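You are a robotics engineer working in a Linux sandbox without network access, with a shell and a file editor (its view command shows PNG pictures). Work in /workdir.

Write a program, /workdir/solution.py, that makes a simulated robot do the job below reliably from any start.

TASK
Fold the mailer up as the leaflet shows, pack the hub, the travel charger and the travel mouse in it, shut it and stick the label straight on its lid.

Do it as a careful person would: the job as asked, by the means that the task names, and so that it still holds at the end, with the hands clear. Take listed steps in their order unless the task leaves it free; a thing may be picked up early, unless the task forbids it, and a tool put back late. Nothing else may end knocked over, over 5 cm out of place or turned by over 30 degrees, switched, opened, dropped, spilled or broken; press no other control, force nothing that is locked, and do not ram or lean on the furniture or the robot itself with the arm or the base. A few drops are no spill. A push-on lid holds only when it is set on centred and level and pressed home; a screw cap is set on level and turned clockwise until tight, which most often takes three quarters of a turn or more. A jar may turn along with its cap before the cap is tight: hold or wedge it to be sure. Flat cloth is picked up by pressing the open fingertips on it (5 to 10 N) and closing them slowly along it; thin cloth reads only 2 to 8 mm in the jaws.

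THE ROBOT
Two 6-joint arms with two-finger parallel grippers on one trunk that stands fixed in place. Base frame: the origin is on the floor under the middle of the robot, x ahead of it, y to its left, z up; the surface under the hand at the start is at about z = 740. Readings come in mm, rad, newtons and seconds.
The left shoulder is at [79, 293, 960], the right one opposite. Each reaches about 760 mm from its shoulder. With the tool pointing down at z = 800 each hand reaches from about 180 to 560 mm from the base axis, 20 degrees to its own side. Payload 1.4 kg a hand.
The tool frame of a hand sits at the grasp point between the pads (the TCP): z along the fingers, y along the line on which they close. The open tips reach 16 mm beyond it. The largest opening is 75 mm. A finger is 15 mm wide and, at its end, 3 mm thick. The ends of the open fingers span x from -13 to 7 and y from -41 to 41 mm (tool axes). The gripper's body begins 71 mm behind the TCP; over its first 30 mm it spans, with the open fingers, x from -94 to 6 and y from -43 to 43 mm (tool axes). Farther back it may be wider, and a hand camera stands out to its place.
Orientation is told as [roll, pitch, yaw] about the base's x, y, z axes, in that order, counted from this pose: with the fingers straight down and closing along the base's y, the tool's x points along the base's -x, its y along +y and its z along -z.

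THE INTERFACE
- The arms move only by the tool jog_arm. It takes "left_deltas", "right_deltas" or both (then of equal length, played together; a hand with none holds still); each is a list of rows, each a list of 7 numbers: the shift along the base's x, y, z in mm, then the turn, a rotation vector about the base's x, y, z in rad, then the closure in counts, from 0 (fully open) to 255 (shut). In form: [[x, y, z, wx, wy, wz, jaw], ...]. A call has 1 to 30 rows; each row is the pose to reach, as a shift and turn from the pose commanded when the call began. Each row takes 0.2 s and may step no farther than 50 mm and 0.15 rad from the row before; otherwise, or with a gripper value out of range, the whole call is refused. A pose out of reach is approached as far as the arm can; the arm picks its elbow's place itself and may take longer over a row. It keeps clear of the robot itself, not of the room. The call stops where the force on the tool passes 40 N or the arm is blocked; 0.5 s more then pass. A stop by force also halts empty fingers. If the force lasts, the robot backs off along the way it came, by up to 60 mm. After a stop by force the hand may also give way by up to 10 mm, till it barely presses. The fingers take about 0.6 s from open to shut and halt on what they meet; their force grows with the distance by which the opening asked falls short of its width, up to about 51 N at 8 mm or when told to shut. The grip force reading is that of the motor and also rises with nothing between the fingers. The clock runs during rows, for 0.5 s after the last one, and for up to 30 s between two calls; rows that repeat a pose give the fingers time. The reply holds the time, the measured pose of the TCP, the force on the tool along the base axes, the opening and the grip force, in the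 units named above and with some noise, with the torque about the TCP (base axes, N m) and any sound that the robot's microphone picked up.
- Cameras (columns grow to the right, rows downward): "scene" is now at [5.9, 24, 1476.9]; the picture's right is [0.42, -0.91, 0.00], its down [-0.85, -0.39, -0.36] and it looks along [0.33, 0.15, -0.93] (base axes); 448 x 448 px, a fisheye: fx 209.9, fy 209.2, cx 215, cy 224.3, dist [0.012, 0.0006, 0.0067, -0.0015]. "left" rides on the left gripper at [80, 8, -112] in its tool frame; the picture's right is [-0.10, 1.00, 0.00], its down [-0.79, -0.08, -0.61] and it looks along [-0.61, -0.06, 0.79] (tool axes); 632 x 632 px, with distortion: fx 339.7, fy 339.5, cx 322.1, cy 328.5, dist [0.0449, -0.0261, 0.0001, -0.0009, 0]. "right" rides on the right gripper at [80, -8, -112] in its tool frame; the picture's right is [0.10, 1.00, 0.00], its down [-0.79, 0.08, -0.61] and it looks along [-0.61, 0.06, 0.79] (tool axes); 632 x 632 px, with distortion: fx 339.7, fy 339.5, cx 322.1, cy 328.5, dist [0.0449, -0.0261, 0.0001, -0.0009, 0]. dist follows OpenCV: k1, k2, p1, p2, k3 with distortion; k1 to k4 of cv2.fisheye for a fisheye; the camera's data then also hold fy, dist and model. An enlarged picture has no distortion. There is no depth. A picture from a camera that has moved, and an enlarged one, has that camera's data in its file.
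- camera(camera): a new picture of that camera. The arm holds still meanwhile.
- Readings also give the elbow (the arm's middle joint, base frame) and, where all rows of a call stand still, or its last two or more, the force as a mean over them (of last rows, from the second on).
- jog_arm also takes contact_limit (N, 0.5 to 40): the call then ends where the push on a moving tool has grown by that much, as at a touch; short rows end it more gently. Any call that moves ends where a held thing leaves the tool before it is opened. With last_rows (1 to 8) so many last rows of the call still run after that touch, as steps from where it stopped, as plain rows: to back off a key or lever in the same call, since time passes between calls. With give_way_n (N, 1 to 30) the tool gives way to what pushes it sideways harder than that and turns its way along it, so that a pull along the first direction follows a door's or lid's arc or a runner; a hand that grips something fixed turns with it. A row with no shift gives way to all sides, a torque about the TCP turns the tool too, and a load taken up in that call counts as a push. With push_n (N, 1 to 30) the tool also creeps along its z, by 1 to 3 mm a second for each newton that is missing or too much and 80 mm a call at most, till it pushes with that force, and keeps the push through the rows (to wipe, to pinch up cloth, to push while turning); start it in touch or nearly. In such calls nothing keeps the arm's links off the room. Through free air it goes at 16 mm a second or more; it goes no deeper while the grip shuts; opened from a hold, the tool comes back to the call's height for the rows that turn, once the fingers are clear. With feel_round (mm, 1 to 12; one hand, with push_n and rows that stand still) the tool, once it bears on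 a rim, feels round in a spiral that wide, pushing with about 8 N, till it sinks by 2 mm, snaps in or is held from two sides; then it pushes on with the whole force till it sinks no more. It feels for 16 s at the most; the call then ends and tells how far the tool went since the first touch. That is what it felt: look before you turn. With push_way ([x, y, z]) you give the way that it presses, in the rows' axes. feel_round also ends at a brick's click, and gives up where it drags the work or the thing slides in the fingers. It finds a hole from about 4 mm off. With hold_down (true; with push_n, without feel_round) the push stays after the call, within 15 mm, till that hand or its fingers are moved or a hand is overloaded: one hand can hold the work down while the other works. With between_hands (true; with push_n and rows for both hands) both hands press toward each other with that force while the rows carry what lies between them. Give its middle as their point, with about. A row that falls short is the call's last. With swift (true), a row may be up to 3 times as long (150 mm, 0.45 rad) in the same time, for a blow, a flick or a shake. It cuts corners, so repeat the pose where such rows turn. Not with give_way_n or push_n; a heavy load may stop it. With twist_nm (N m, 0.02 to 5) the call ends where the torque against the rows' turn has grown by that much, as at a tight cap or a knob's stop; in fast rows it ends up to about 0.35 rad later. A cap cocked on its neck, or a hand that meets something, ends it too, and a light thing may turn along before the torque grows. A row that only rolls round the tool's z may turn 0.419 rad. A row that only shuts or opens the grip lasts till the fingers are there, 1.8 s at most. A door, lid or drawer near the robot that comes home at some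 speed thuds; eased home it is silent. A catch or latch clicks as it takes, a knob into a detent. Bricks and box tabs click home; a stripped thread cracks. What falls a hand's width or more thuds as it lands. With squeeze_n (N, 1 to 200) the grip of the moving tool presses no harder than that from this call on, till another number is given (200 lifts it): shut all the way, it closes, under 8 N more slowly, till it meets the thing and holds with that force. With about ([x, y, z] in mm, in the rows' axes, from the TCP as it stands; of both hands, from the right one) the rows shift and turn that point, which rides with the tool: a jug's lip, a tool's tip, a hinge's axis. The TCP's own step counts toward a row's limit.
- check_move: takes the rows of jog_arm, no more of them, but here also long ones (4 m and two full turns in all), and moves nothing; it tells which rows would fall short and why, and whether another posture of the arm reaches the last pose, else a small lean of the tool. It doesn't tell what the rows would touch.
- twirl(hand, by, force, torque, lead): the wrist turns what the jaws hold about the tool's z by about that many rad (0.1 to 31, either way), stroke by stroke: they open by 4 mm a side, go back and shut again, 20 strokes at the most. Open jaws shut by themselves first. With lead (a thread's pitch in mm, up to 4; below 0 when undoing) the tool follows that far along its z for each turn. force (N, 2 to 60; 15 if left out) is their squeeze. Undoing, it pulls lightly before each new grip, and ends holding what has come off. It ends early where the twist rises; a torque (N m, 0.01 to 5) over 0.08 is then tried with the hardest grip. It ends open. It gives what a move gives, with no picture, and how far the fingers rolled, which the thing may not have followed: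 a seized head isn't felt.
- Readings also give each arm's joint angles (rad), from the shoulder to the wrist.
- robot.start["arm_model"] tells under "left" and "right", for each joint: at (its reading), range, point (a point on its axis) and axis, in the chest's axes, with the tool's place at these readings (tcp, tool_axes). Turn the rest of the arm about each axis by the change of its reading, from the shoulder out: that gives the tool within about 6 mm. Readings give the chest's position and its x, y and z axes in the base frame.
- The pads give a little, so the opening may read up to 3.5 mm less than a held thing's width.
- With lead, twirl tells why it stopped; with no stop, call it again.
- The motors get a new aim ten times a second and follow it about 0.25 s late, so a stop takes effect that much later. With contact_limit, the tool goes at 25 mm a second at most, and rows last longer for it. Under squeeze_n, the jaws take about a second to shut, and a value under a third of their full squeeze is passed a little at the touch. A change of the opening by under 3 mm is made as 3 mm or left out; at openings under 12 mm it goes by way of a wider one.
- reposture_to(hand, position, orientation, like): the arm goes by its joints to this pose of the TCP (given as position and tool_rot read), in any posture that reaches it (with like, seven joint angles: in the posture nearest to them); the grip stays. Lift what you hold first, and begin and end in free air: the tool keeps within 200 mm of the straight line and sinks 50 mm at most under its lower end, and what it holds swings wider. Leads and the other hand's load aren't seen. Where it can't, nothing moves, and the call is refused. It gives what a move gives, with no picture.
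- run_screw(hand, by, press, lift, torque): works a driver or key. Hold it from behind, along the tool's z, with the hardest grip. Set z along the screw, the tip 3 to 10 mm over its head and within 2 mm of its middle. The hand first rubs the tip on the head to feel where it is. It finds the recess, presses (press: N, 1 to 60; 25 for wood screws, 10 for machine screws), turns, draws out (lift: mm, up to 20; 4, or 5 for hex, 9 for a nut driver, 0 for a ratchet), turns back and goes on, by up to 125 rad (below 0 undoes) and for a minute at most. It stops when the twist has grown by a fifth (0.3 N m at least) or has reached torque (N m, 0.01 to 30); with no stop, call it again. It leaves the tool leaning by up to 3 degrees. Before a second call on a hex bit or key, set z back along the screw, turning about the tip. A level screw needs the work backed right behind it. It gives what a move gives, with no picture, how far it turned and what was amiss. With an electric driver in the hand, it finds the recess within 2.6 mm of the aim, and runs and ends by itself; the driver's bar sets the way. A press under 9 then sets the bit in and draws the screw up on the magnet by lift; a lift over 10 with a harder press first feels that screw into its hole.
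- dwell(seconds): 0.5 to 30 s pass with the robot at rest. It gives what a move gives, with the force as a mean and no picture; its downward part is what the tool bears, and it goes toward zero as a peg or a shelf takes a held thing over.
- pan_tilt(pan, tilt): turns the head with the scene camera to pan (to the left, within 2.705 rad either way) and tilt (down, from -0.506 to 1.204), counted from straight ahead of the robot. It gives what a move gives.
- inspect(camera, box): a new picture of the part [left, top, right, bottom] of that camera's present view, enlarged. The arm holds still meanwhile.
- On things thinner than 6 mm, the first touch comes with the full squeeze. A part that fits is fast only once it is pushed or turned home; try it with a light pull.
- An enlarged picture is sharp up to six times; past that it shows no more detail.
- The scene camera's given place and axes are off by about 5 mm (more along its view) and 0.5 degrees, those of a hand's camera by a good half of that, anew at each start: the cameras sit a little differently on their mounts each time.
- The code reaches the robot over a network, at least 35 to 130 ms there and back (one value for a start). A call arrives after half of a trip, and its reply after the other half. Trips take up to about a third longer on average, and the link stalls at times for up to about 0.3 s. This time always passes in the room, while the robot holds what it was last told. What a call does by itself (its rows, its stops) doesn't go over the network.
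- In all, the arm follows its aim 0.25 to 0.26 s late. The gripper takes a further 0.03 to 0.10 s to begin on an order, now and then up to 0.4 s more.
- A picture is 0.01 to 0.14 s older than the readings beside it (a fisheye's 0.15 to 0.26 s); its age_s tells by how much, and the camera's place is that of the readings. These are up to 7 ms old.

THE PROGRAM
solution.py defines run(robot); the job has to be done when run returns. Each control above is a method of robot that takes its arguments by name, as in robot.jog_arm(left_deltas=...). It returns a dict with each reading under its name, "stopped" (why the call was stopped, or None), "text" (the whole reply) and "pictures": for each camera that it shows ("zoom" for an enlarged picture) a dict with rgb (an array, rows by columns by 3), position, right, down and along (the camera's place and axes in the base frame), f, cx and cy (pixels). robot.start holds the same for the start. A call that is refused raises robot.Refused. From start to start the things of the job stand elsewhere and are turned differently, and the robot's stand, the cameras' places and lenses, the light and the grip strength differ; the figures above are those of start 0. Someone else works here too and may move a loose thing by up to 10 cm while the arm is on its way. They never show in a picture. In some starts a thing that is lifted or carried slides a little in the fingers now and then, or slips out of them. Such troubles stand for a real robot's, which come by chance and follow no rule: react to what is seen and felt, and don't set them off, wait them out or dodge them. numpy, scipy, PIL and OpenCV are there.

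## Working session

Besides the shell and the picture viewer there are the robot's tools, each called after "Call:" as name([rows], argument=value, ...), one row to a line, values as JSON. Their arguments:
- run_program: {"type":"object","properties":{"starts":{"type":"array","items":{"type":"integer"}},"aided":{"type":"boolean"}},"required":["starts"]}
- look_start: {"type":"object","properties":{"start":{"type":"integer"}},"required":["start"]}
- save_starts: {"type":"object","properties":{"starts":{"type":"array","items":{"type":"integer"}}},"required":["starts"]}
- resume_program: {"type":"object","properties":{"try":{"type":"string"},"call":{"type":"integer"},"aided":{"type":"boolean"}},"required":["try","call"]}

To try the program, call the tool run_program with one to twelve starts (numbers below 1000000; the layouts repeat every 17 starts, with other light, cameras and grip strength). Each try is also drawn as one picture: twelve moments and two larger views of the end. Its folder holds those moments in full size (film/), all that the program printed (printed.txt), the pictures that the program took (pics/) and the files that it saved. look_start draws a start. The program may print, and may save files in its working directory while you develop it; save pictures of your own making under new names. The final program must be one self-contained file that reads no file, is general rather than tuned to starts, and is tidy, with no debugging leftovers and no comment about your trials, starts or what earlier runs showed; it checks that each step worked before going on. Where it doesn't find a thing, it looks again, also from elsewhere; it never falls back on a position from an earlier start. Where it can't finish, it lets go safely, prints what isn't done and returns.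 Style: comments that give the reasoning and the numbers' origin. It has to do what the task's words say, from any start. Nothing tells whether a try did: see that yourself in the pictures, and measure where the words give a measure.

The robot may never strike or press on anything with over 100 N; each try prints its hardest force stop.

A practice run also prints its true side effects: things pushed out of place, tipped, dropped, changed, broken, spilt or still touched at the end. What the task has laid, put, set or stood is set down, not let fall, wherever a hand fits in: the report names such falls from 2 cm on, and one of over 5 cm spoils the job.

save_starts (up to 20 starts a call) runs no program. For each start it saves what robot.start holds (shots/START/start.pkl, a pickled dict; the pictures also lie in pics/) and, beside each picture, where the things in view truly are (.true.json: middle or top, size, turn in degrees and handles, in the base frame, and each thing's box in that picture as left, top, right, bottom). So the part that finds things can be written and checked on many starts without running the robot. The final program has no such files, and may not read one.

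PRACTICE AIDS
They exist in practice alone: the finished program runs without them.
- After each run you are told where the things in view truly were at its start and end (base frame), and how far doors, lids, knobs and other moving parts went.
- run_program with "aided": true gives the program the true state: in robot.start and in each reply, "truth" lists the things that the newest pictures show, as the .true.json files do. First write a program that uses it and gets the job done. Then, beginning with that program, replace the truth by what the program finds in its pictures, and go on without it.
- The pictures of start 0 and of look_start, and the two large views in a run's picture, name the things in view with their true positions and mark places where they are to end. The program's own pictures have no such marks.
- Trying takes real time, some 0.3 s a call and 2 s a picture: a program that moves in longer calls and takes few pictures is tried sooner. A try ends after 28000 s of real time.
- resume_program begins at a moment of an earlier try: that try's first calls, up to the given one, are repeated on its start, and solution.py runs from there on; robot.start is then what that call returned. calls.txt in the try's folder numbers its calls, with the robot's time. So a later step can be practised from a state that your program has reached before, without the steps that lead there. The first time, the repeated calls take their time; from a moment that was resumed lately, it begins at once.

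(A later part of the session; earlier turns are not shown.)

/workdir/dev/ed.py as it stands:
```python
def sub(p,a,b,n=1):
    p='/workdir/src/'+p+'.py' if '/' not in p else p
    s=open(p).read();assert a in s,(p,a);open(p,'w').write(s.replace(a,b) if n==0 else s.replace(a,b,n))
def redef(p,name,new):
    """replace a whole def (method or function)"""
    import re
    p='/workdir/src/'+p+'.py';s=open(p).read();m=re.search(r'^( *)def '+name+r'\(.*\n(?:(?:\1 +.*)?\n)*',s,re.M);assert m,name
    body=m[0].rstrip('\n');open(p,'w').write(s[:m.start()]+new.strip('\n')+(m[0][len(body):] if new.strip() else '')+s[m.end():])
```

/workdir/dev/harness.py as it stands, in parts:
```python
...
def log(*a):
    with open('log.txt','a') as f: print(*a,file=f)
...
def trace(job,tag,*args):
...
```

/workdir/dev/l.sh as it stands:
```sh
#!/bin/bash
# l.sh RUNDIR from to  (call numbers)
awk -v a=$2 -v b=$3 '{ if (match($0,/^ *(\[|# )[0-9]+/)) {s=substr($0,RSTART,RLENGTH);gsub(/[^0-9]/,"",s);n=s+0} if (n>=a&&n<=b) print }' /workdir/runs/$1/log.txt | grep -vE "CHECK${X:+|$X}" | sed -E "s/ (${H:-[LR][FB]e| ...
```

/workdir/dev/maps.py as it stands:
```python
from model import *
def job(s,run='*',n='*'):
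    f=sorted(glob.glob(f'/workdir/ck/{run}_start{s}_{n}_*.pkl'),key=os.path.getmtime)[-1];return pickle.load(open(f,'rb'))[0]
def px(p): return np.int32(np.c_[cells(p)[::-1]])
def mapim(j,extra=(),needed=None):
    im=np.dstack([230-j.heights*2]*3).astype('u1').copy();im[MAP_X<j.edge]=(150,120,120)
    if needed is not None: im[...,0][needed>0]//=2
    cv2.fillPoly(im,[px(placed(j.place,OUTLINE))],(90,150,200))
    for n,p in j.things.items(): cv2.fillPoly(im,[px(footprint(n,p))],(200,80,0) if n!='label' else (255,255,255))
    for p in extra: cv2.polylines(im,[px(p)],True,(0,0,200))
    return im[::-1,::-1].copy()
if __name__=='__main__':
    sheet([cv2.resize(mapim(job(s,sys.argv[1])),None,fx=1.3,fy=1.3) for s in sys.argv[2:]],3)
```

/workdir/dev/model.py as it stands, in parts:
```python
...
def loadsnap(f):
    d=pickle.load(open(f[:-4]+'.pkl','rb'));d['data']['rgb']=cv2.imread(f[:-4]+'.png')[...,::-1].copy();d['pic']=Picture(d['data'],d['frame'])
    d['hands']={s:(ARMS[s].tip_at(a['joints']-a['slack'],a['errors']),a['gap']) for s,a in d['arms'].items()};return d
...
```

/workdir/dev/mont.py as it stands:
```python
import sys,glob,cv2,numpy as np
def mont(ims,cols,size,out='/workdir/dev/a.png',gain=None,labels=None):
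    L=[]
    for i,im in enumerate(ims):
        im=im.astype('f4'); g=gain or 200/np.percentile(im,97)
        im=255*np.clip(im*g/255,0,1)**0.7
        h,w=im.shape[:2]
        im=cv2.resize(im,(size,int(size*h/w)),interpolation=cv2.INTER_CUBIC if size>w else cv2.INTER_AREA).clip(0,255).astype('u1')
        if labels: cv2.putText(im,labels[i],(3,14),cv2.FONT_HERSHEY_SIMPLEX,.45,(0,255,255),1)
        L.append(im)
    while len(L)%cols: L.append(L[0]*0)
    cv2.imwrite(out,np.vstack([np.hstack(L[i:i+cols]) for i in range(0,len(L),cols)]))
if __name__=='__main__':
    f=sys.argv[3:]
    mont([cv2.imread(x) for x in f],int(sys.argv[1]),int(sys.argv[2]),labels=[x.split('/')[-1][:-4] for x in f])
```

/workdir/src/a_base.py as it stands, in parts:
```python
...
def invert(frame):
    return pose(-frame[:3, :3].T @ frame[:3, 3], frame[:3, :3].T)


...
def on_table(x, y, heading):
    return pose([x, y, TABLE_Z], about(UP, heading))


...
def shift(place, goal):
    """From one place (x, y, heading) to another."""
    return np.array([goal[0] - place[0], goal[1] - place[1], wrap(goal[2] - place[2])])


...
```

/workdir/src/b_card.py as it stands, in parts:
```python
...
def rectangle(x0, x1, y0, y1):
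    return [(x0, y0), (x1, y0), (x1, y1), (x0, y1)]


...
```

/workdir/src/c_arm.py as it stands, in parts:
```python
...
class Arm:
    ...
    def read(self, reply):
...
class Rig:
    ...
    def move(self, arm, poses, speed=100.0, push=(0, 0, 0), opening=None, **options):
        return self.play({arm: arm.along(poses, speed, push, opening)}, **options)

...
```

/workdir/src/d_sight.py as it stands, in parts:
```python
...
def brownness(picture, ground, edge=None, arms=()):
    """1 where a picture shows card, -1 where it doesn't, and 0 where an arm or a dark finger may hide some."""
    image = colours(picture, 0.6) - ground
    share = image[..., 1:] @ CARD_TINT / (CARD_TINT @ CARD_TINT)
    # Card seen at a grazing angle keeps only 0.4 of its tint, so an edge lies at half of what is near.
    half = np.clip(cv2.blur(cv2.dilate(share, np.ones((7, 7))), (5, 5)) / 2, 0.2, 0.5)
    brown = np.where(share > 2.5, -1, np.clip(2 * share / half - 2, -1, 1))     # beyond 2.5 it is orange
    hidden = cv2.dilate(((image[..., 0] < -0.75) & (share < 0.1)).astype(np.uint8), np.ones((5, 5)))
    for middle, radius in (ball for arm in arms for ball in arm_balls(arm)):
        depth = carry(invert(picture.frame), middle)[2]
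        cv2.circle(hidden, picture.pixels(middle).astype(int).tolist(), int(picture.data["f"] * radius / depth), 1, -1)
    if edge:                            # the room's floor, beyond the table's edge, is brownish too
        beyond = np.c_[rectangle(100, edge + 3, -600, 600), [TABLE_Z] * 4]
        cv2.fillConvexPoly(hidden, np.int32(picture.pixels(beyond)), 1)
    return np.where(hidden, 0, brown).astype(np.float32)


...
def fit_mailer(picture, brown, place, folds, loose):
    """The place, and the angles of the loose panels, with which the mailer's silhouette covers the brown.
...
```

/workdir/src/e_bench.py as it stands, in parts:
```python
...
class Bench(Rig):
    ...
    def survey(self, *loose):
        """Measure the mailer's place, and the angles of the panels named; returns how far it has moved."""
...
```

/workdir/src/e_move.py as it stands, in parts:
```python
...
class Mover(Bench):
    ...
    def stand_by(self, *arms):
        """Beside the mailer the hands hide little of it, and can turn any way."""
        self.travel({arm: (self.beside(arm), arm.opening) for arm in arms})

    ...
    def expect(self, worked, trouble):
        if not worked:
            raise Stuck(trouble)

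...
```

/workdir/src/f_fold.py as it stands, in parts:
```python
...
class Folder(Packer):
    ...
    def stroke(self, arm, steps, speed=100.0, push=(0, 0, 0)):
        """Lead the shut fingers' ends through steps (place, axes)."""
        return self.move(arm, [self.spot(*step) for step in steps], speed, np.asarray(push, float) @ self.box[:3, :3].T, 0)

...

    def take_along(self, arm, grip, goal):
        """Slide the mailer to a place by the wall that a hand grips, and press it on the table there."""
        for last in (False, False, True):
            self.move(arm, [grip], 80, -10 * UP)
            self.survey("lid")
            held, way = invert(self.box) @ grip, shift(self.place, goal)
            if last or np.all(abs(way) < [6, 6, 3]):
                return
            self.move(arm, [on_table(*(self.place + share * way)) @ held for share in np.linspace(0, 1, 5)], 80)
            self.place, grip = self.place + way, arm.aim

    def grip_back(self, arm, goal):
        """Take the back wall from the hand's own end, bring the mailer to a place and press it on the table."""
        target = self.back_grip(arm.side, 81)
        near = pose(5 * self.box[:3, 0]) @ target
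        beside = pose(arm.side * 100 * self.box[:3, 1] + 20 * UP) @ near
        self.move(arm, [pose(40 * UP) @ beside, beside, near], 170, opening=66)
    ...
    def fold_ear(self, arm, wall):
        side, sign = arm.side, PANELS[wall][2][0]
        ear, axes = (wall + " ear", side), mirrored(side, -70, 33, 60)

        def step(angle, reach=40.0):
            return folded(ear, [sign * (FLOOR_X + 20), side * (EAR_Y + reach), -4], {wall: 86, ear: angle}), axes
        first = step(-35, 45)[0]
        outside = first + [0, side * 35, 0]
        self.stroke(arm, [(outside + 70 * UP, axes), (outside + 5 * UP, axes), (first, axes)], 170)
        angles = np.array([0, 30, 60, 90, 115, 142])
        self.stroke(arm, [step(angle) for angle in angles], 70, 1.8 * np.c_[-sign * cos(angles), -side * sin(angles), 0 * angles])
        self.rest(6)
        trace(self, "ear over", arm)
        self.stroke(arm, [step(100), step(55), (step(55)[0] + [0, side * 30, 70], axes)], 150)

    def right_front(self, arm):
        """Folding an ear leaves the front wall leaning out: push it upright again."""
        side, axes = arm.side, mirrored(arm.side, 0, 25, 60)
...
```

```bash
cd /workdir && sed -n 76,92p dev/model.py; cat > dev/t44.py <<'E'
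import sys;sys.path.insert(0,'/workdir/dev')
from maps import *
def fit(f,j,st):
    d=loadsnap(f);p=d['pic'];b=brownness(p,j.ground,j.edge)
    pl,fo,c=fit_mailer(p,b,d['place'],st,('floor','back'));return pl-d['place'],[round(v) for v in fo.values()],round(c,2)
for s in (55,56,59,60,61,64,65,66,67):
    L=open(f'/workdir/runs/090_start{s}/log.txt').read().split('prised')[1];n=int(re.findall(r'\[(\d+)\] survey',L)[1])
    f=f'/workdir/runs/090_start{s}/snaps/{n:04d}_survey.png';j=job(s,'090');print(s,fit(f,j,dict(floor=0,back=0)),fit(f,j,dict(floor=4,back=14)))
j=job(63,'090')
for f in ['090_start63/snaps/0352_trouble.png','090_start63/snaps/0552_trouble.png','090_start63/snaps/0756_exc.png']: print(fit('/workdir/runs/'+f,j,dict(floor=0,back=0)),fit('/workdir/runs/'+f,j,dict(floor=4,back=14)))
E
python3 dev/t44.py
```

```text
def sheet(ims,cols,f='/workdir/dev/a.png'):
    ims=list(ims)+[ims[0]*0]*(-len(ims)%cols);cv2.imwrite(f,np.vstack([np.hstack(ims[i:i+cols]) for i in range(0,len(ims),cols)]))
def loadsnap(f):
    d=pickle.load(open(f[:-4]+'.pkl','rb'));d['data']['rgb']=cv2.imread(f[:-4]+'.png')[...,::-1].copy();d['pic']=Picture(d['data'],d['frame'])
    d['hands']={s:(ARMS[s].tip_at(a['joints']-a['slack'],a['errors']),a['gap']) for s,a in d['arms'].items()};return d
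def overlay(d,folds={},box=None):
    p=d['pic'];im=p.rgb[...,::-1].astype('f4');im=(im*200/np.percentile(im,97)).clip(0,255).astype('u1').copy()
    for s,h in d['hands'].items():
        for v in pieces(s,*h): cv2.polylines(im,[cv2.convexHull((p.pixels(v)*16).astype(np.int32))],True,(0,255,255),1,cv2.LINE_AA,4)
    for n,F in panel_frames(on_table(*d['place']) if box is None else box,folds).items():
        c=PANELS[n][3];cv2.polylines(im,[(p.pixels(carry(F,np.c_[c,0*c[:,0]+CARD]))*16).astype(np.int32)],True,(255,0,0),1,cv2.LINE_AA,4)
    return im
55 (array([0., 0., 0.]), [-6, 9], np.float64(0.99)) (array([-0.5,  0. ,  0. ]), [8, 23], np.float64(0.99))
56 (array([1.5, 0.5, 0. ]), [0, 0], np.float64(0.99)) (array([1., 0., 0.]), [16, 16], np.float64(0.99))
59 (array([0.5, 0. , 0. ]), [1, 16], np.float64(0.99)) (array([0.5, 0. , 0. ]), [8, 23], np.float64(0.99))
60 (array([ 0. , -0.5,  0.2]), [-2, 12], np.float64(0.99)) (array([0., 0., 0.]), [8, 22], np.float64(0.99))
61 (array([0.5, 0. , 0. ]), [0, 16], np.float64(0.99)) (array([0.5, 0. , 0. ]), [2, 18], np.float64(0.99))
64 (array([1.5, 0. , 0. ]), [0, 0], np.float64(0.99)) (array([0., 0., 0.]), [22, 22], np.float64(0.99))
65 (array([0.5, 0. , 0. ]), [0, 0], np.float64(0.99)) (array([-1.,  0.,  0.]), [24, 24], np.float64(0.99))
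66 (array([0.5, 0. , 0. ]), [0, 0], np.float64(0.99)) (array([-1.,  0.,  0.]), [24, 24], np.float64(0.99))
67 (array([1.5, 0.5, 0. ]), [1, 0], np.float64(0.99)) (array([0., 0., 0.]), [18, 18], np.float64(0.99))
(array([0.5, 0. , 0. ]), [1, 0], np.float64(0.95)) (array([1.5, 0. , 0. ]), [16, 14], np.float64(0.97))
(array([0.5, 0. , 0. ]), [2, 0], np.float64(0.96)) (array([2.5, 0. , 0. ]), [16, 14], np.float64(0.97))
(array([ 1. , -0.5,  0. ]), [1, 0], np.float64(0.96)) (array([-1.5, -0.5,  0. ]), [24, 24], np.float64(0.98))
```

```bash
cd /workdir && cat > dev/p1.py <<'E'
import sys;sys.path.insert(0,'/workdir/dev')
from ed import *
sub('d_sight','''    if edge:                            # the room's floor, beyond the table's edge, is brownish too
        beyond = np.c_[rectangle(100, edge + 3, -600, 600), [TABLE_Z] * 4]''','''    if edge:
        # The room's floor beyond the table's edge is brownish too, and the robot's plate hides all up to x = 190.
        beyond = np.c_[rectangle(50, max(edge + 3, 190), -600, 600), [TABLE_Z] * 4]''')
E
python3 dev/p1.py; cat > dev/t44.py <<'E'
import sys;sys.path.insert(0,'/workdir/dev')
from maps import *
j=job(63,'090',179)
d=loadsnap('/workdir/runs/095_start63/snaps/0223_survey.png');p=d['pic']
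for s,a in j.arms.items(): a.joints=d['arms'][s]['joints']
b=brownness(p,j.ground,j.edge,j.arms.values())
print(fit_mailer(p,b,np.array([200,-11.8,-.4]),{"floor": 0, "back": 18, "lid": 6},('back',)))
E
python3 dev/t44.py; H=x X='of reach' W=230 dev/l.sh 090_start56 300 400; grep "of reach" runs/090_start56/log.txt | cut -c1-170 | head -8
```

```text
(array([195. , -12.8,  -0.4]), {'floor': 0, 'back': np.float64(23.0), 'lid': 6}, np.float64(0.9895289779447576))
[301] dragged [230.8 -5.6 -2.3] [231.5 -10. 0. ]
[308] tipped: box 232,-7,753 h-5 TILT 20 B~19 F~-19 | r off [-0. -0.2 -0.9] F [0 0 3] g0.0
[309] under: box 232,-8,752 h-5 TILT 18 B=-2 F~-18 lid=-1 | l off [-2.2 -0.2 0.1] F [-3 1 0] g75.0
[314] prised: box 233,-8,741 h-5 B=35 F~-0 lid=11 | l off [ 2.4 3.5 -7.7] F [ 4 0 -2] g75.0
[315] survey [222.8 -6.6 -5.1] err[-1.4 2.4 -0.8] 0.99 back:32 | box 233,-8,741 h-5 B=35 F~-0 lid=11
[320] survey [223.3 -7.6 -5.1] err[-2.9 1.4 -0.8] 0.99 floor:18 back:18 | box 235,-8,756 h-5 TILT 15 B~-1 F~15
--- 3 the front and back walls [321] t=468.6
[333] survey [315. 41. 0.] err[-5.5 -0.1 -0.7] 0.98 floor:8 back:22 | box 330,41,742 h0 B~12 F~-0
[333] dragged [315. 41. 0.] [345. 50. 0.]
[344] survey [349. 50. 0.4] err[-2.4 -0.5 -0.3] 0.99 floor:4 back:17 | box 361,50,742 h0 B~12 F~-0
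[344] dragged [349. 50. 0.4] [345. 50. 0.]
[350] under: box 363,50,754 h0 TILT 12 B=12 F~13 Lo=2 Ro=2 | r off [ 2. -0.5 1.4] F [2 1 2] g72.0
[353] gripped: box 391,50,791 h0 TILT 61 B=61 F=6 Lo=2 Ro=2 | r off [-1.6 -1.4 -5.3] F [1 3 0] g2.5
[356] over: box 360,50,741 h0 B~0 F=138 RFe=-3 | r off [-3.3 -0.4 -4.1] F [-3 4 11] g24.8
[357] over: box 360,50,741 h0 B~0 F=141 RFe=-8 | r off [-2.3 -0.4 -2.8] F [-2 4 19] g25.0
[358] over: box 360,50,741 h0 B~0 F=144 RFe=-14 | r off [-2.3 -0.7 -2.4] F [-4 2 24] g25.0
[360] free: box 361,50,749 h0 TILT 8 B=8 F=89 Lo=1 RFe=-16 Ro=1 | r off [ 1.1 -0.2 -2. ] F [ 1 2 -1] g74.8
[363] cranked: box 393,49,793 h0 TILT 64 B=64 F=89 Lo=2 RFe=-16 Ro=2 | r off [-3.2 0.8 -0.5] F [-4 -2 0] g75.0
[365] gripped: box 367,49,769 h0 TILT 28 B=28 F=75 Lo=2 RFe=-16 Ro=2 | r off [1.4 2.3 0.1] F [-3 -3 0] g2.5
[371] lid up: box 361,46,742 h0 B~28 F=85 LFe=-16 RFe=-16 | r off [ 2.4 -0.9 -4.2] F [ 0 0 -2] g29.6
[375] back over: box 361,46,741 h0 B~138 F=85 LBe=-5 LFe=-16 RFe=-16 lid=19 tuck=1 | r off [ 4. 1.9 -1.3] F [ 1 -1 1] g0.0
[380] survey [352.5 46. 0.8] err[1. 0.5 0.1] 0.99 lid:8 | box 361,45,742 h0 F~85 LFe=-16 RFe=-16
--- 4 the first side wall [381] t=607.7
[387] survey [352. 38.5 0. ] err[ 0.4 1. -0.7] 0.98 lid:14 | box 361,37,742 h0 B=87 F~85 LFe=-16 Lw=-2 RFe=-16 lid=7
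[390] survey [350.5 -80. -3.8] err[ 0.5 0.5 -0.5] 0.99 lid:14 | box 358,-81,742 h-4 B=86 F~85 Lw=-2 RFe=-16 lid=7
[393] survey [350.5 -85.5 -3.4] err[ 0.4 0. -0.1] 0.99 lid:13 | box 358,-86,742 h-4 B=85 F~85 Lw=-3 RFe=-16 lid=8
[393] back gripped: box 358,-86,742 h-4 B=85 F~85 Lw=-3 RFe=-16 lid=8 | l off [ 4.6 13.9 -2.6] F [ 2 23 16] g2.3
[396] ear over: box 374,-101,743 h-2 B=91 F=106 LBe=-2 LFe=-16 Lw=-5 RFe=14 Ro=-2 lid=7 | r off [-13.1 -2.8 -8.6] F [-2 -4 0] g0.0
[400] ear over: box 358,-99,742 h-4 B=87 F~89 Lw=-1 RBe=149 RFe=8 Rt=1 | r off [-0.1 0.5 -0.3] F [-2 -2 1] g0.0
   # 351 right hand out of reach, approached as far as the arm can: row 12 (row 12: the arm would meet the other arm; short by 11.0 mm and 0.0 rad)
```

```bash
cd /workdir && sed -n 237,340p src/f_fold.py; python3 dev/mont.py 3 450 runs/090_start56/snaps/03{87,90,93}_survey.png
```

```text
    def side_steps(self, side, angles):
        steps, out = [], PANELS["outer", side][2]
        for outer in angles:
            give = min(outer / 3, 10)
            folds = {("outer", side): outer, ("rim", side): give, ("inner", side): give}
            steps.append((hook(folded(("inner", side), [-12, side * 222.2, 0], folds), out, outer + 2 * give, 18, 30, 0)[0] + 2 * out, -44, 0))
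        return steps

    def raise_side(self, arm, lifted):
        side, holder = arm.side, self.arms[-arm.side]
        out, held, axes = PANELS["outer", side][2], holder.aim, hand(0, 20)
        self.lead(arm, -out, axes, [((-12, side * 246, 100), -44, 0), ((-12, side * 246, 20), -44, 0)], 170)
        self.move(holder, [pose(lifted[:3, 3], about(self.box[:3, 0], side * 5) @ lifted[:3, :3])], 60)
        trace(self, "lifted")
        self.lead(arm, -out, axes, [((-12, side * 240, 5), -44, 0), ((-12, side * 212, 6), -44, 0)] + self.side_steps(side, [20]), 80)
        self.move(holder, [held, held], 60, [(0, 0, 0), -10 * UP])
        self.lead(arm, -out, axes, self.side_steps(side, [35, 50, 65, 80]), 100)
        trace(self, "raised")

    def roll_side(self, arm):
        """Roll the inner leaf over with the upper finger, while the lower one backs the outer wall."""
        side, axes = arm.side, hand(0, 25)
        out = PANELS["outer", side][2]

        def face(tilt):
            folds = {("outer", side): 90, ("rim", side): tilt / 2 - 45, ("inner", side): tilt / 2 - 45}
            return folded(("inner", side), [-8, side * 207, -1], folds)
        steps = [(120, 44, 40), (140, 43, 60), (160, 40, 60), (185, 30, 56), (210, 14, 48), (228, 0, 40), (238, -12, 38)]
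        if not self.lies_flat(side):    # a wall that has sprung open again is met from the outside
            steps = steps[2:]
            self.lead(arm, -out, axes, [(face(160) + 45 * out + height * UP, -40, 60) for height in (50, 0)], 150)
        self.folds = {**self.folds, **rolled(side), ("outer", side): 70, ("rim", side): 60, ("inner", side): 60}
        self.lead(arm, -out, axes, [(face(tilt), -lean, opening) for tilt, lean, opening in steps], 80,
                  [across(out, tilt, 2.5) * [1, tilt < 180, 1] for tilt, _, _ in steps])
        trace(self, "roll", arm)

    def lies_flat(self, side):
        return self.folds.get(("outer", side), 0) < 40

    def latch_side(self, arm):
        side, axes = arm.side, hand(0, 25)
        out = PANELS["outer", side][2]

        def pinch(y, z, lean, tight):
            return (-8, side * y, z), lean, (104.6 - y) * cos(lean) + (58 - z) * sin(lean) - tight
        heard = self.lead(arm, -out, axes, [pinch(75, 25, 24, 0)], 70)
        heard += self.lead(arm, -out, axes, [pinch(85, 31, 22, 1), pinch(93, 34, 18, 1)], 25)
        for tight, force in ((5, 7), (7, 10), (10, 14)):
            heard += self.lead(arm, -out, axes, [pinch(96, 34, 18, tight - 1)] * 3, 25)
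            trace(self, "squeezed", arm)
            heard += self.lead(arm, -out, axes, [pinch(96, 28, 35, tight - 1)] * 2, 40, -force * UP)
            trace(self, "down", arm)
            if heard.count("click") >= 2:
                break
            heard += self.lead(arm, -out, axes, [pinch(93, 28, 35, -3)] * 2 + [pinch(93, 34, 18, -2)], 60)
        self.lead(arm, -out, axes, [pinch(84, 31, 30, -8)] * 2 + [((-8, side * 80, 70), 10, 45)], 100)
        trace(self, "pressed", arm)
        return heard.count("click")

    def front_grip(self, side):
        return self.spot([-FLOOR_X, side * 60, 43], mirrored(side, 90, 52, 90))

    def grip_front(self, arm, goal):
        """Take the front wall near the hand's own end, bring the mailer to a place and press it on the table."""
        target = self.front_grip(arm.side)
        self.hop({arm: (pose(35 * UP) @ target, 36)}, 90)
        self.move(arm, [target] * 4, 80, opening=[36, 0, 0, 0])
        self.expect(self.has_card(arm), "the front wall isn't in the jaws")
        self.take_along(arm, target, goal)
        trace(self, "front gripped", arm)

    def first_side(self, side, goal):
        arm, holder = self.arms[side], self.arms[-side]
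        self.grip_back(holder, goal)
        if self.lies_flat(side):
            self.fold_ear(arm, "front")
            self.fold_ear(arm, "back")
            self.right_front(arm)
            self.raise_side(arm, pose(18 * UP - side * 9 * self.box[:3, 1]) @ self.back_grip(-side, 72))
        else:
            self.right_front(arm)
        self.roll_side(arm)
        self.expect(self.latch_side(arm) >= 2, "the side wall's tabs didn't click")
        self.let_go(arm, 45)
        self.let_go(holder, 60, (5, -side * 100, 40))
        self.folds = {**self.folds, "front": 88, "back": 87, **rolled(side)}
        self.survey("lid")

    def second_side(self, side, goal):
        arm, holder = self.arms[side], self.arms[-side]
        self.grip_front(holder, goal)
        if self.lies_flat(side):
            self.fold_ear(arm, "front")
            self.fold_ear(arm, "back")
            self.raise_side(arm, pose(14 * UP) @ holder.aim)
        self.roll_side(arm)
        self.let_go(holder)
        self.expect(self.latch_side(arm) >= 2, "the side wall's tabs didn't click")
        self.let_go(arm, 45)
        self.folds = {**self.folds, "front": 90, "back": 89, **rolled(side)}
        self.survey("lid")
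```

View /workdir/dev/a.png

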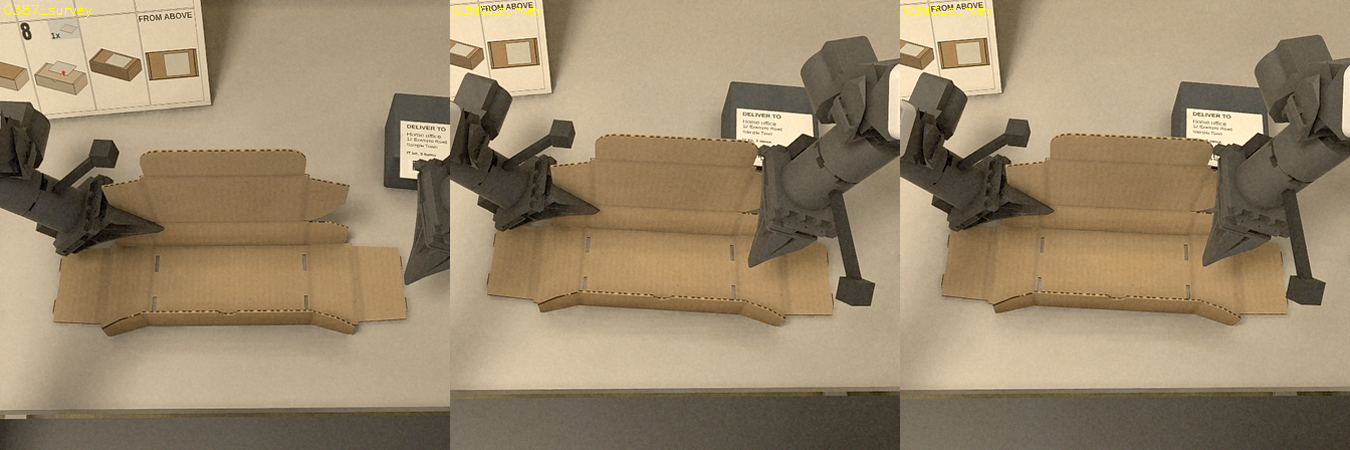

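```bash
cd /workdir && for s in 55 56 59 60 61 64 65 66 67; do grep -E "(back|front) gripped" runs/090_start$s/log.txt | sed -E 's/ gripped: box ([-0-9]+,[-0-9]+),[0-9]+ (h[-0-9]+).*\| /\1 \2 /; s/ g[0-9.]+$//; s/off//' | tr -s ' ' | tr '\n' ';'; echo; done; grep -E "ear over" runs/090_start{55,59,60,61,64,65,66,67}/log.txt | sed -E 's/.*start([0-9]+).*box ([-0-9]+,[-0-9]+),[0-9]+ (h[-0-9]+).* F[=~]([0-9]+) .*\| (.) off/\1 \2 \3 F\4 \5/; s/ g0.0//' | tr -s ' ' | paste - - - -
```

```text
[233] back383,116 h0 l [-1.9 0.2 -2. ] F [ 0 1 10];[273] front355,1 h1 r [ 0.7 0.9 -2.4] F [1 1 9];[395] front356,-1 h0 r [ 2.7 0.8 -2. ] F [0 0 6];[413] front357,-1 h0 l [-1. 0.1 -1. ] F [-1 4 17];
[393] back358,-86 h-4 l [ 4.6 13.9 -2.6] F [ 2 23 16];
[301] back372,52 h5 l [-3.4 0.6 -3.3] F [0 0 6];[341] front352,-2 h-5 r [-0.3 1.1 -1.1] F [ 0 0 12];[460] front356,-7 h-6 r [ 0.7 -0.5 -0.5] F [-2 -3 8];[479] front357,-6 h-6 l [ 0. 1.4 -0.6] F [ 0 1 11];
[262] back363,22 h5 l [ 1. -0.1 -4.9] F [-1 1 11];[303] front359,-43 h-5 r [-1.6 0.6 -0.2] F [-2 2 6];[338] front353,-6 h0 r [0.9 0.6 0.3] F [-1 -2 16];[432] front356,-7 h0 r [ 2.1 -0.2 -2.9] F [-2 0 8];[451] front356,-7 h0 l [-0.1 0.6 -1. ] F [-1 2 12];
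[234] back345,-10 h0 r [-2.8 1.2 -3.7] F [1 1 9];[272] front345,-11 h-1 l [ 0.7 -0.5 -1.5] F [-1 -2 12];[393] front346,-10 h0 r [ 3.9 1.5 -2.1] F [-2 1 11];[411] front346,-10 h0 l [-1.1 0.8 -0.3] F [-2 7 21];
[274] back361,2 h0 r [-4.7 -3.7 -4. ] F [ 2 -1 8];[312] front363,0 h0 l [ 0.2 -0.5 -1.8] F [-2 1 13];[434] front364,4 h0 r [-0.3 1.8 -0.5] F [3 3 8];[453] front364,4 h-1 l [-1.4 0.3 -1. ] F [-1 4 16];
[280] back368,-96 h-4 r [-2.4 -1.6 -3.2] F [-1 2 8];[320] front354,-32 h0 l [ 1.4 -3.1 -1.9] F [ 1 -1 10];[440] front359,-25 h0 r [1.8 0.7 0.3] F [-1 2 10];[460] front360,-25 h0 l [ 0.4 0.5 -1.1] F [-1 3 11];
[300] back364,-10 h-5 r [-1.4 0.4 -4.5] F [ 2 -2 10];[338] front365,-9 h-5 l [-0.9 -1.5 -1.7] F [ 0 0 10];[375] front362,-8 h10 r [-1.2 1. -1.4] F [0 2 7];[468] front364,-10 h10 r [ 0.1 0.8 -1.3] F [ 2 1 13];[486] front366,-11 h10 l [-1.7 -0.4 -0.7] F [-2 3 14];
[216] back368,-33 h-5 r [-2.2 -1.4 -6. ] F [1 1 7];[256] front349,-7 h-1 l [-2.8 -1.3 -2.6] F [-1 2 14];[399] front354,-3 h-1 r [ 2.5 -0.1 -1.2] F [2 3 6];[421] front354,-4 h0 l [ 2.5 0.2 -1.2] F [-1 2 10];
55 382,116 h0 F83 r [-2.5 0.7 -0.5] F [ 0 -2 1]	55 382,116 h0 F83 r [ 4.1 -0.3 1.8] F [-2 -2 1]	55 354,1 h1 F90 l [0.3 1.2 2.1] F [3 2 1]	55 355,0 h0 F90 l [3. 0.3 4.5] F [0 1 0]
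59 371,53 h5 F83 r [-1.5 -1.3 1.7] F [ 1 -1 1]	59 371,53 h5 F83 r [ 4.6 -2.4 3.5] F [-2 -2 1]	59 352,-2 h-5 F90 l [-1.4 -0.5 2.5] F [2 2 0]	59 353,-3 h-5 F90 l [ 0.5 -0.5 5. ] F [-2 2 1]
60 362,23 h5 F83 r [-4. 1.1 -1.9] F [ 1 -1 0]	60 363,22 h5 F83 r [2.7 0.9 1.7] F [-2 -1 1]	60 359,-43 h-5 F90 l [ 0.6 1.6 -1.2] F [3 3 0]	60 359,-44 h-5 F90 l [2.7 0.6 0.5] F [-2 2 1]
61 343,-11 h0 F81 l [-4.1 -0.5 -2.6] F [1 1 1]	61 343,-11 h0 F81 l [ 1.9 -0.8 1.7] F [-2 1 1]	61 345,-11 h-1 F90 r [-1. 3.7 0.8] F [ 1 -2 0]	61 345,-10 h-1 F91 r [-0.8 0.8 1.9] F [-2 -1 1]
64 359,1 h0 F82 l [-4.2 -0.5 -2.8] F [1 1 1]	64 360,1 h0 F82 l [ 0.3 0.1 -0.3] F [-1 1 1]	64 363,0 h0 F90 r [ 1.1 -2.2 1.5] F [ 0 -3 2]	64 363,-1 h0 F90 r [ 0.9 -2.4 3. ] F [-2 -1 1]
65 367,-97 h-4 F83 l [-3.3 -0.5 1.5] F [1 1 1]	65 367,-97 h-4 F82 l [2.7 1. 2.5] F [-2 2 1]	65 353,-32 h0 F90 r [-1.3 0.1 0.7] F [ 2 -2 -1]	65 354,-31 h0 F90 r [-0.3 0.3 3.5] F [-2 -1 1]
66 363,-10 h-5 F81 l [-4.7 -1.6 -0.4] F [1 1 0]	66 364,-10 h-6 F81 l [ 0.9 -0.6 4.3] F [-2 1 1]	66 366,-8 h-5 F90 r [0. 5.7 2. ] F [ 1 -2 2]	66 366,-8 h-5 F90 r [2.8 2.7 1.2] F [-2 -1 1]
67 366,-34 h-4 F82 l [-4.5 -2.4 -2.1] F [0 1 0]	67 367,-34 h-5 F82 l [ 0.8 -0.7 2. ] F [-2 1 1]	67 349,-7 h-1 F90 r [0.9 0.5 0.6] F [ 3 -3 1]	67 349,-7 h-1 F91 r [ 1. -0.5 1. ] F [ 1 -1 0]
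```

```bash
cd /workdir && cat > dev/p1.py <<'E'
import sys;sys.path.insert(0,'/workdir/dev')
from ed import *
redef('f_fold','take_along','''
    def take_along(self, arm, grip, goal):
        """Slide the mailer to a place by the wall that a hand grips, and press it on the table there."""
        for last in (False, False, True):
            self.move(arm, [grip], 80, -10 * UP)
            self.survey("lid")
            start, held, way = self.place, invert(self.box) @ grip, shift(self.place, goal)
            if last or np.all(abs(way) < [6, 6, 3]):
                break
            self.place = start + way
            if way[1] * arm.side < -10:     # the other hand makes room for the wing that comes toward it
                self.stand_by(self.arms[-arm.side])
            self.move(arm, [on_table(*(start + share * way)) @ held for share in np.linspace(0, 1, 5)], 80)
            grip = arm.aim
        self.expect(np.linalg.norm(self.lag(arm)[:2]) < 11, "something holds the mailer back")
''')
sub('f_fold','''        trace(self, "ear over", arm)
        self.stroke(arm, [step(100), step(55), (step(55)[0] + [0, side * 30, 70], axes)], 150)
''','''        trace(self, "ear over", arm)
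        through = np.linalg.norm(self.lag(arm)) < 12        # the crease alone holds the finger back by 7 mm at most
        self.stroke(arm, [step(100), step(55), (step(55)[0] + [0, side * 30, 70], axes)], 150)
        self.expect(through, f"a {wall} ear doesn't fold in")
''')
E
python3 dev/p1.py; W=200 dev/l.sh 090_start59 205 262 | sed -E 's/hand out of reach, approached as far as the arm can://' | awk '/#/{c++; if(c>4) next} {print}'
```

```text
[208] under: box 362,-3,754 h-5 TILT 13 B=13 F~13 | r off [-0.9 0.2 0.2] F [0 0 1] g72.0
 # 209 right  row 12 (row 12: the arm would meet the other arm; short by 11.0 mm and 0.0 rad)
[211] gripped: box 388,-5,790 h-5 TILT 59 B=58 F=9 | r off [-5.1 -2.2 -4.2] F [-1 1 -1] g2.6
 # 212 right  row 6 (row 6: the arm would meet the other arm; short by 10.0 mm and 0.07 rad)
 # 213 right  row 1 (row 1: the arm would meet the other arm; short by 11.0 mm and 0.07 rad)
 # 214 right  row 1 (row 1: the arm would meet the other arm; short by 11.0 mm and 0.07 rad)
[234] trouble a move ended early (out of reach): box 370,-4,773 h-5 TILT 34 B=34 F=45 | l off [0.5 0.7 0.2] F [ 2 1 24] g0.0 | r off [-0.3 0.3 0.1] F [-2 -3 2] g2.6
[241] survey [382.5 -11. -3.6] err[-4.6 -0.1 0.3] 0.98 floor:34 back:34 | box 387,-6,766 h-4 TILT 26 F~50
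[242] survey [383.5 -11. -3.4] err[-3.6 -0.1 0.5] 0.97 floor:34 back:32 | box 387,-6,766 h-4 TILT 26 F~50
[243] survey [384.5 -11. -3.4] err[-2.6 -0.1 0.5] 0.98 floor:34 back:32 | box 387,-6,766 h-4 TILT 26 F~50
[257] survey [352. -9.5 -4.6] err[-3.1 0.5 -0.7] 0.98 floor:14 back:39 | box 355,-5,741 h-4 F~24
[257] dragged [352. -9.5 -4.6] [355. -10. -5.]
[262] under: box 356,-5,754 h-5 TILT 13 B=13 F=24 | r off [-0.2 -0.9 0.6] F [1 0 1] g72.0
```

```bash
cd /workdir && grep -n "def arm_gap" -B12 -A16 dev/dry.py; cat dev/t37.py | head -40; for r in runs/090_start* runs/086_start*; do echo -n "$(basename $r): "; awk '/^---/{st=$2} /other arm/{c[st]++} END{for(k in c) printf "st%s:%d ",k,c[k]}' $r/log.txt; echo -n " body "; awk '/^---/{st=$2} /robot.s body/{c[st]++} END{for(k in c) printf "st%s:%d ",k,c[k]}' $r/log.txt; echo; done
```

```text
1-"""kinematic dry run of the job code with clearance checks"""
2-import harness
3-from model import *
4-def links(side,q):
5-    p=ARMS[side].chain(q)[1]
6-    return np.array([*np.linspace(p[2],p[3],7),(p[3]+p[4])/2,p[4]]),np.array([36]*6+[42,40,42.])
7:def arm_gap(qs,gaps):
8-    C={s:np.vstack([v[::3] for v in clouds(s,ARMS[s].tip_at(qs[s]),gaps[s]).values()]) for s in SIDES};S={s:links(s,qs[s]) for s in SIDES}
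9-    T={s:cKDTree(C[s]) for s in SIDES}
10-    d=[T[1].query(C[-1])[0].min()]+[(T[-s].query(S[s][0])[0]-S[s][1]).min() for s in SIDES]
11-    d.append((np.linalg.norm(S[1][0][:,None]-S[-1][0],axis=-1)-S[1][1][:,None]-S[-1][1]).min())
12-    return min(d)
13-def where():
14-    f=sys._getframe()
15-    while f and (f.f_code.co_name in('where','play','move','lead','stroke','hop','hold','travel','rise') or '/src/' not in f.f_code.co_filename): f=f.f_back
16-    return f'{f.f_code.co_name}:{f.f_lineno}' if f else ''
17-def make(cls):
18-    class Dry(cls):
19-        edge=250.
20-        def __init__(s,place,folds={}):
21-            class R: start=START;n=0;truth=[]
22-            cls.__init__(s,R());s.place=np.array(place,float);s.folds=dict(folds);s.steps=[];s.where=[]
23-            for a in s.arms.values(): a.joints=a.goal=a.posture(pose([330,a.side*200,900],hand()))
from maps import *
def show(j,moments,side,k0=0):
    a=j.arms[side]
    for i,m in enumerate(moments[k0:]):
        q,push,g=m[side];T=a.tip_at(q);P=hand_points(T,g);R=hand_points(a.asked(q,push)@TIP,g)
        f=lambda P:(lambda d:(round(d.min()),P[d.argmin()].round()))(np.max([P[:,0]-158,P[:,2]-855,790-P[:,2]],0))
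        tool,pts,ways=a.chain(q);J=np.c_[np.cross(ways,tool[:3,3]-pts)/1000,ways]
        print(i,T[:3,3].round(),'true',*f(P),'read',*f(R),'amp %.0f'%np.linalg.norm(np.linalg.inv(J)[:3],2),np.degrees(q).round())
if __name__=='__main__':
    j=job(0,'086',296);j.__class__=Job
    _,_,m=j.rehearse(lambda t:(t.fold_ear(t.arms[1],'back'),t.right_front(t.arms[1])),[353,-7,0.2])
    show(j,m,1,len(m)-20);print(j.arms[1].errors[:6],j.arms[1].errors[6:12]*57)
090_start55:  body 
090_start56: st3:1  body 
090_start59: st3:22  body 
090_start60: st12:27  body 
090_start61:  body 
090_start63:  body st2:150 
090_start64: st12:11  body 
090_start65: st12:22  body 
090_start66:  body 
090_start67:  body st12:20 
086_start0:  body st2:1 st3:1 
086_start10:  body 
086_start11:  body 
086_start12:  body 
086_start13:  body 
086_start14:  body 
086_start15:  body st2:4 
086_start16:  body 
086_start3:  body 
086_start9: st12:1  body 
```

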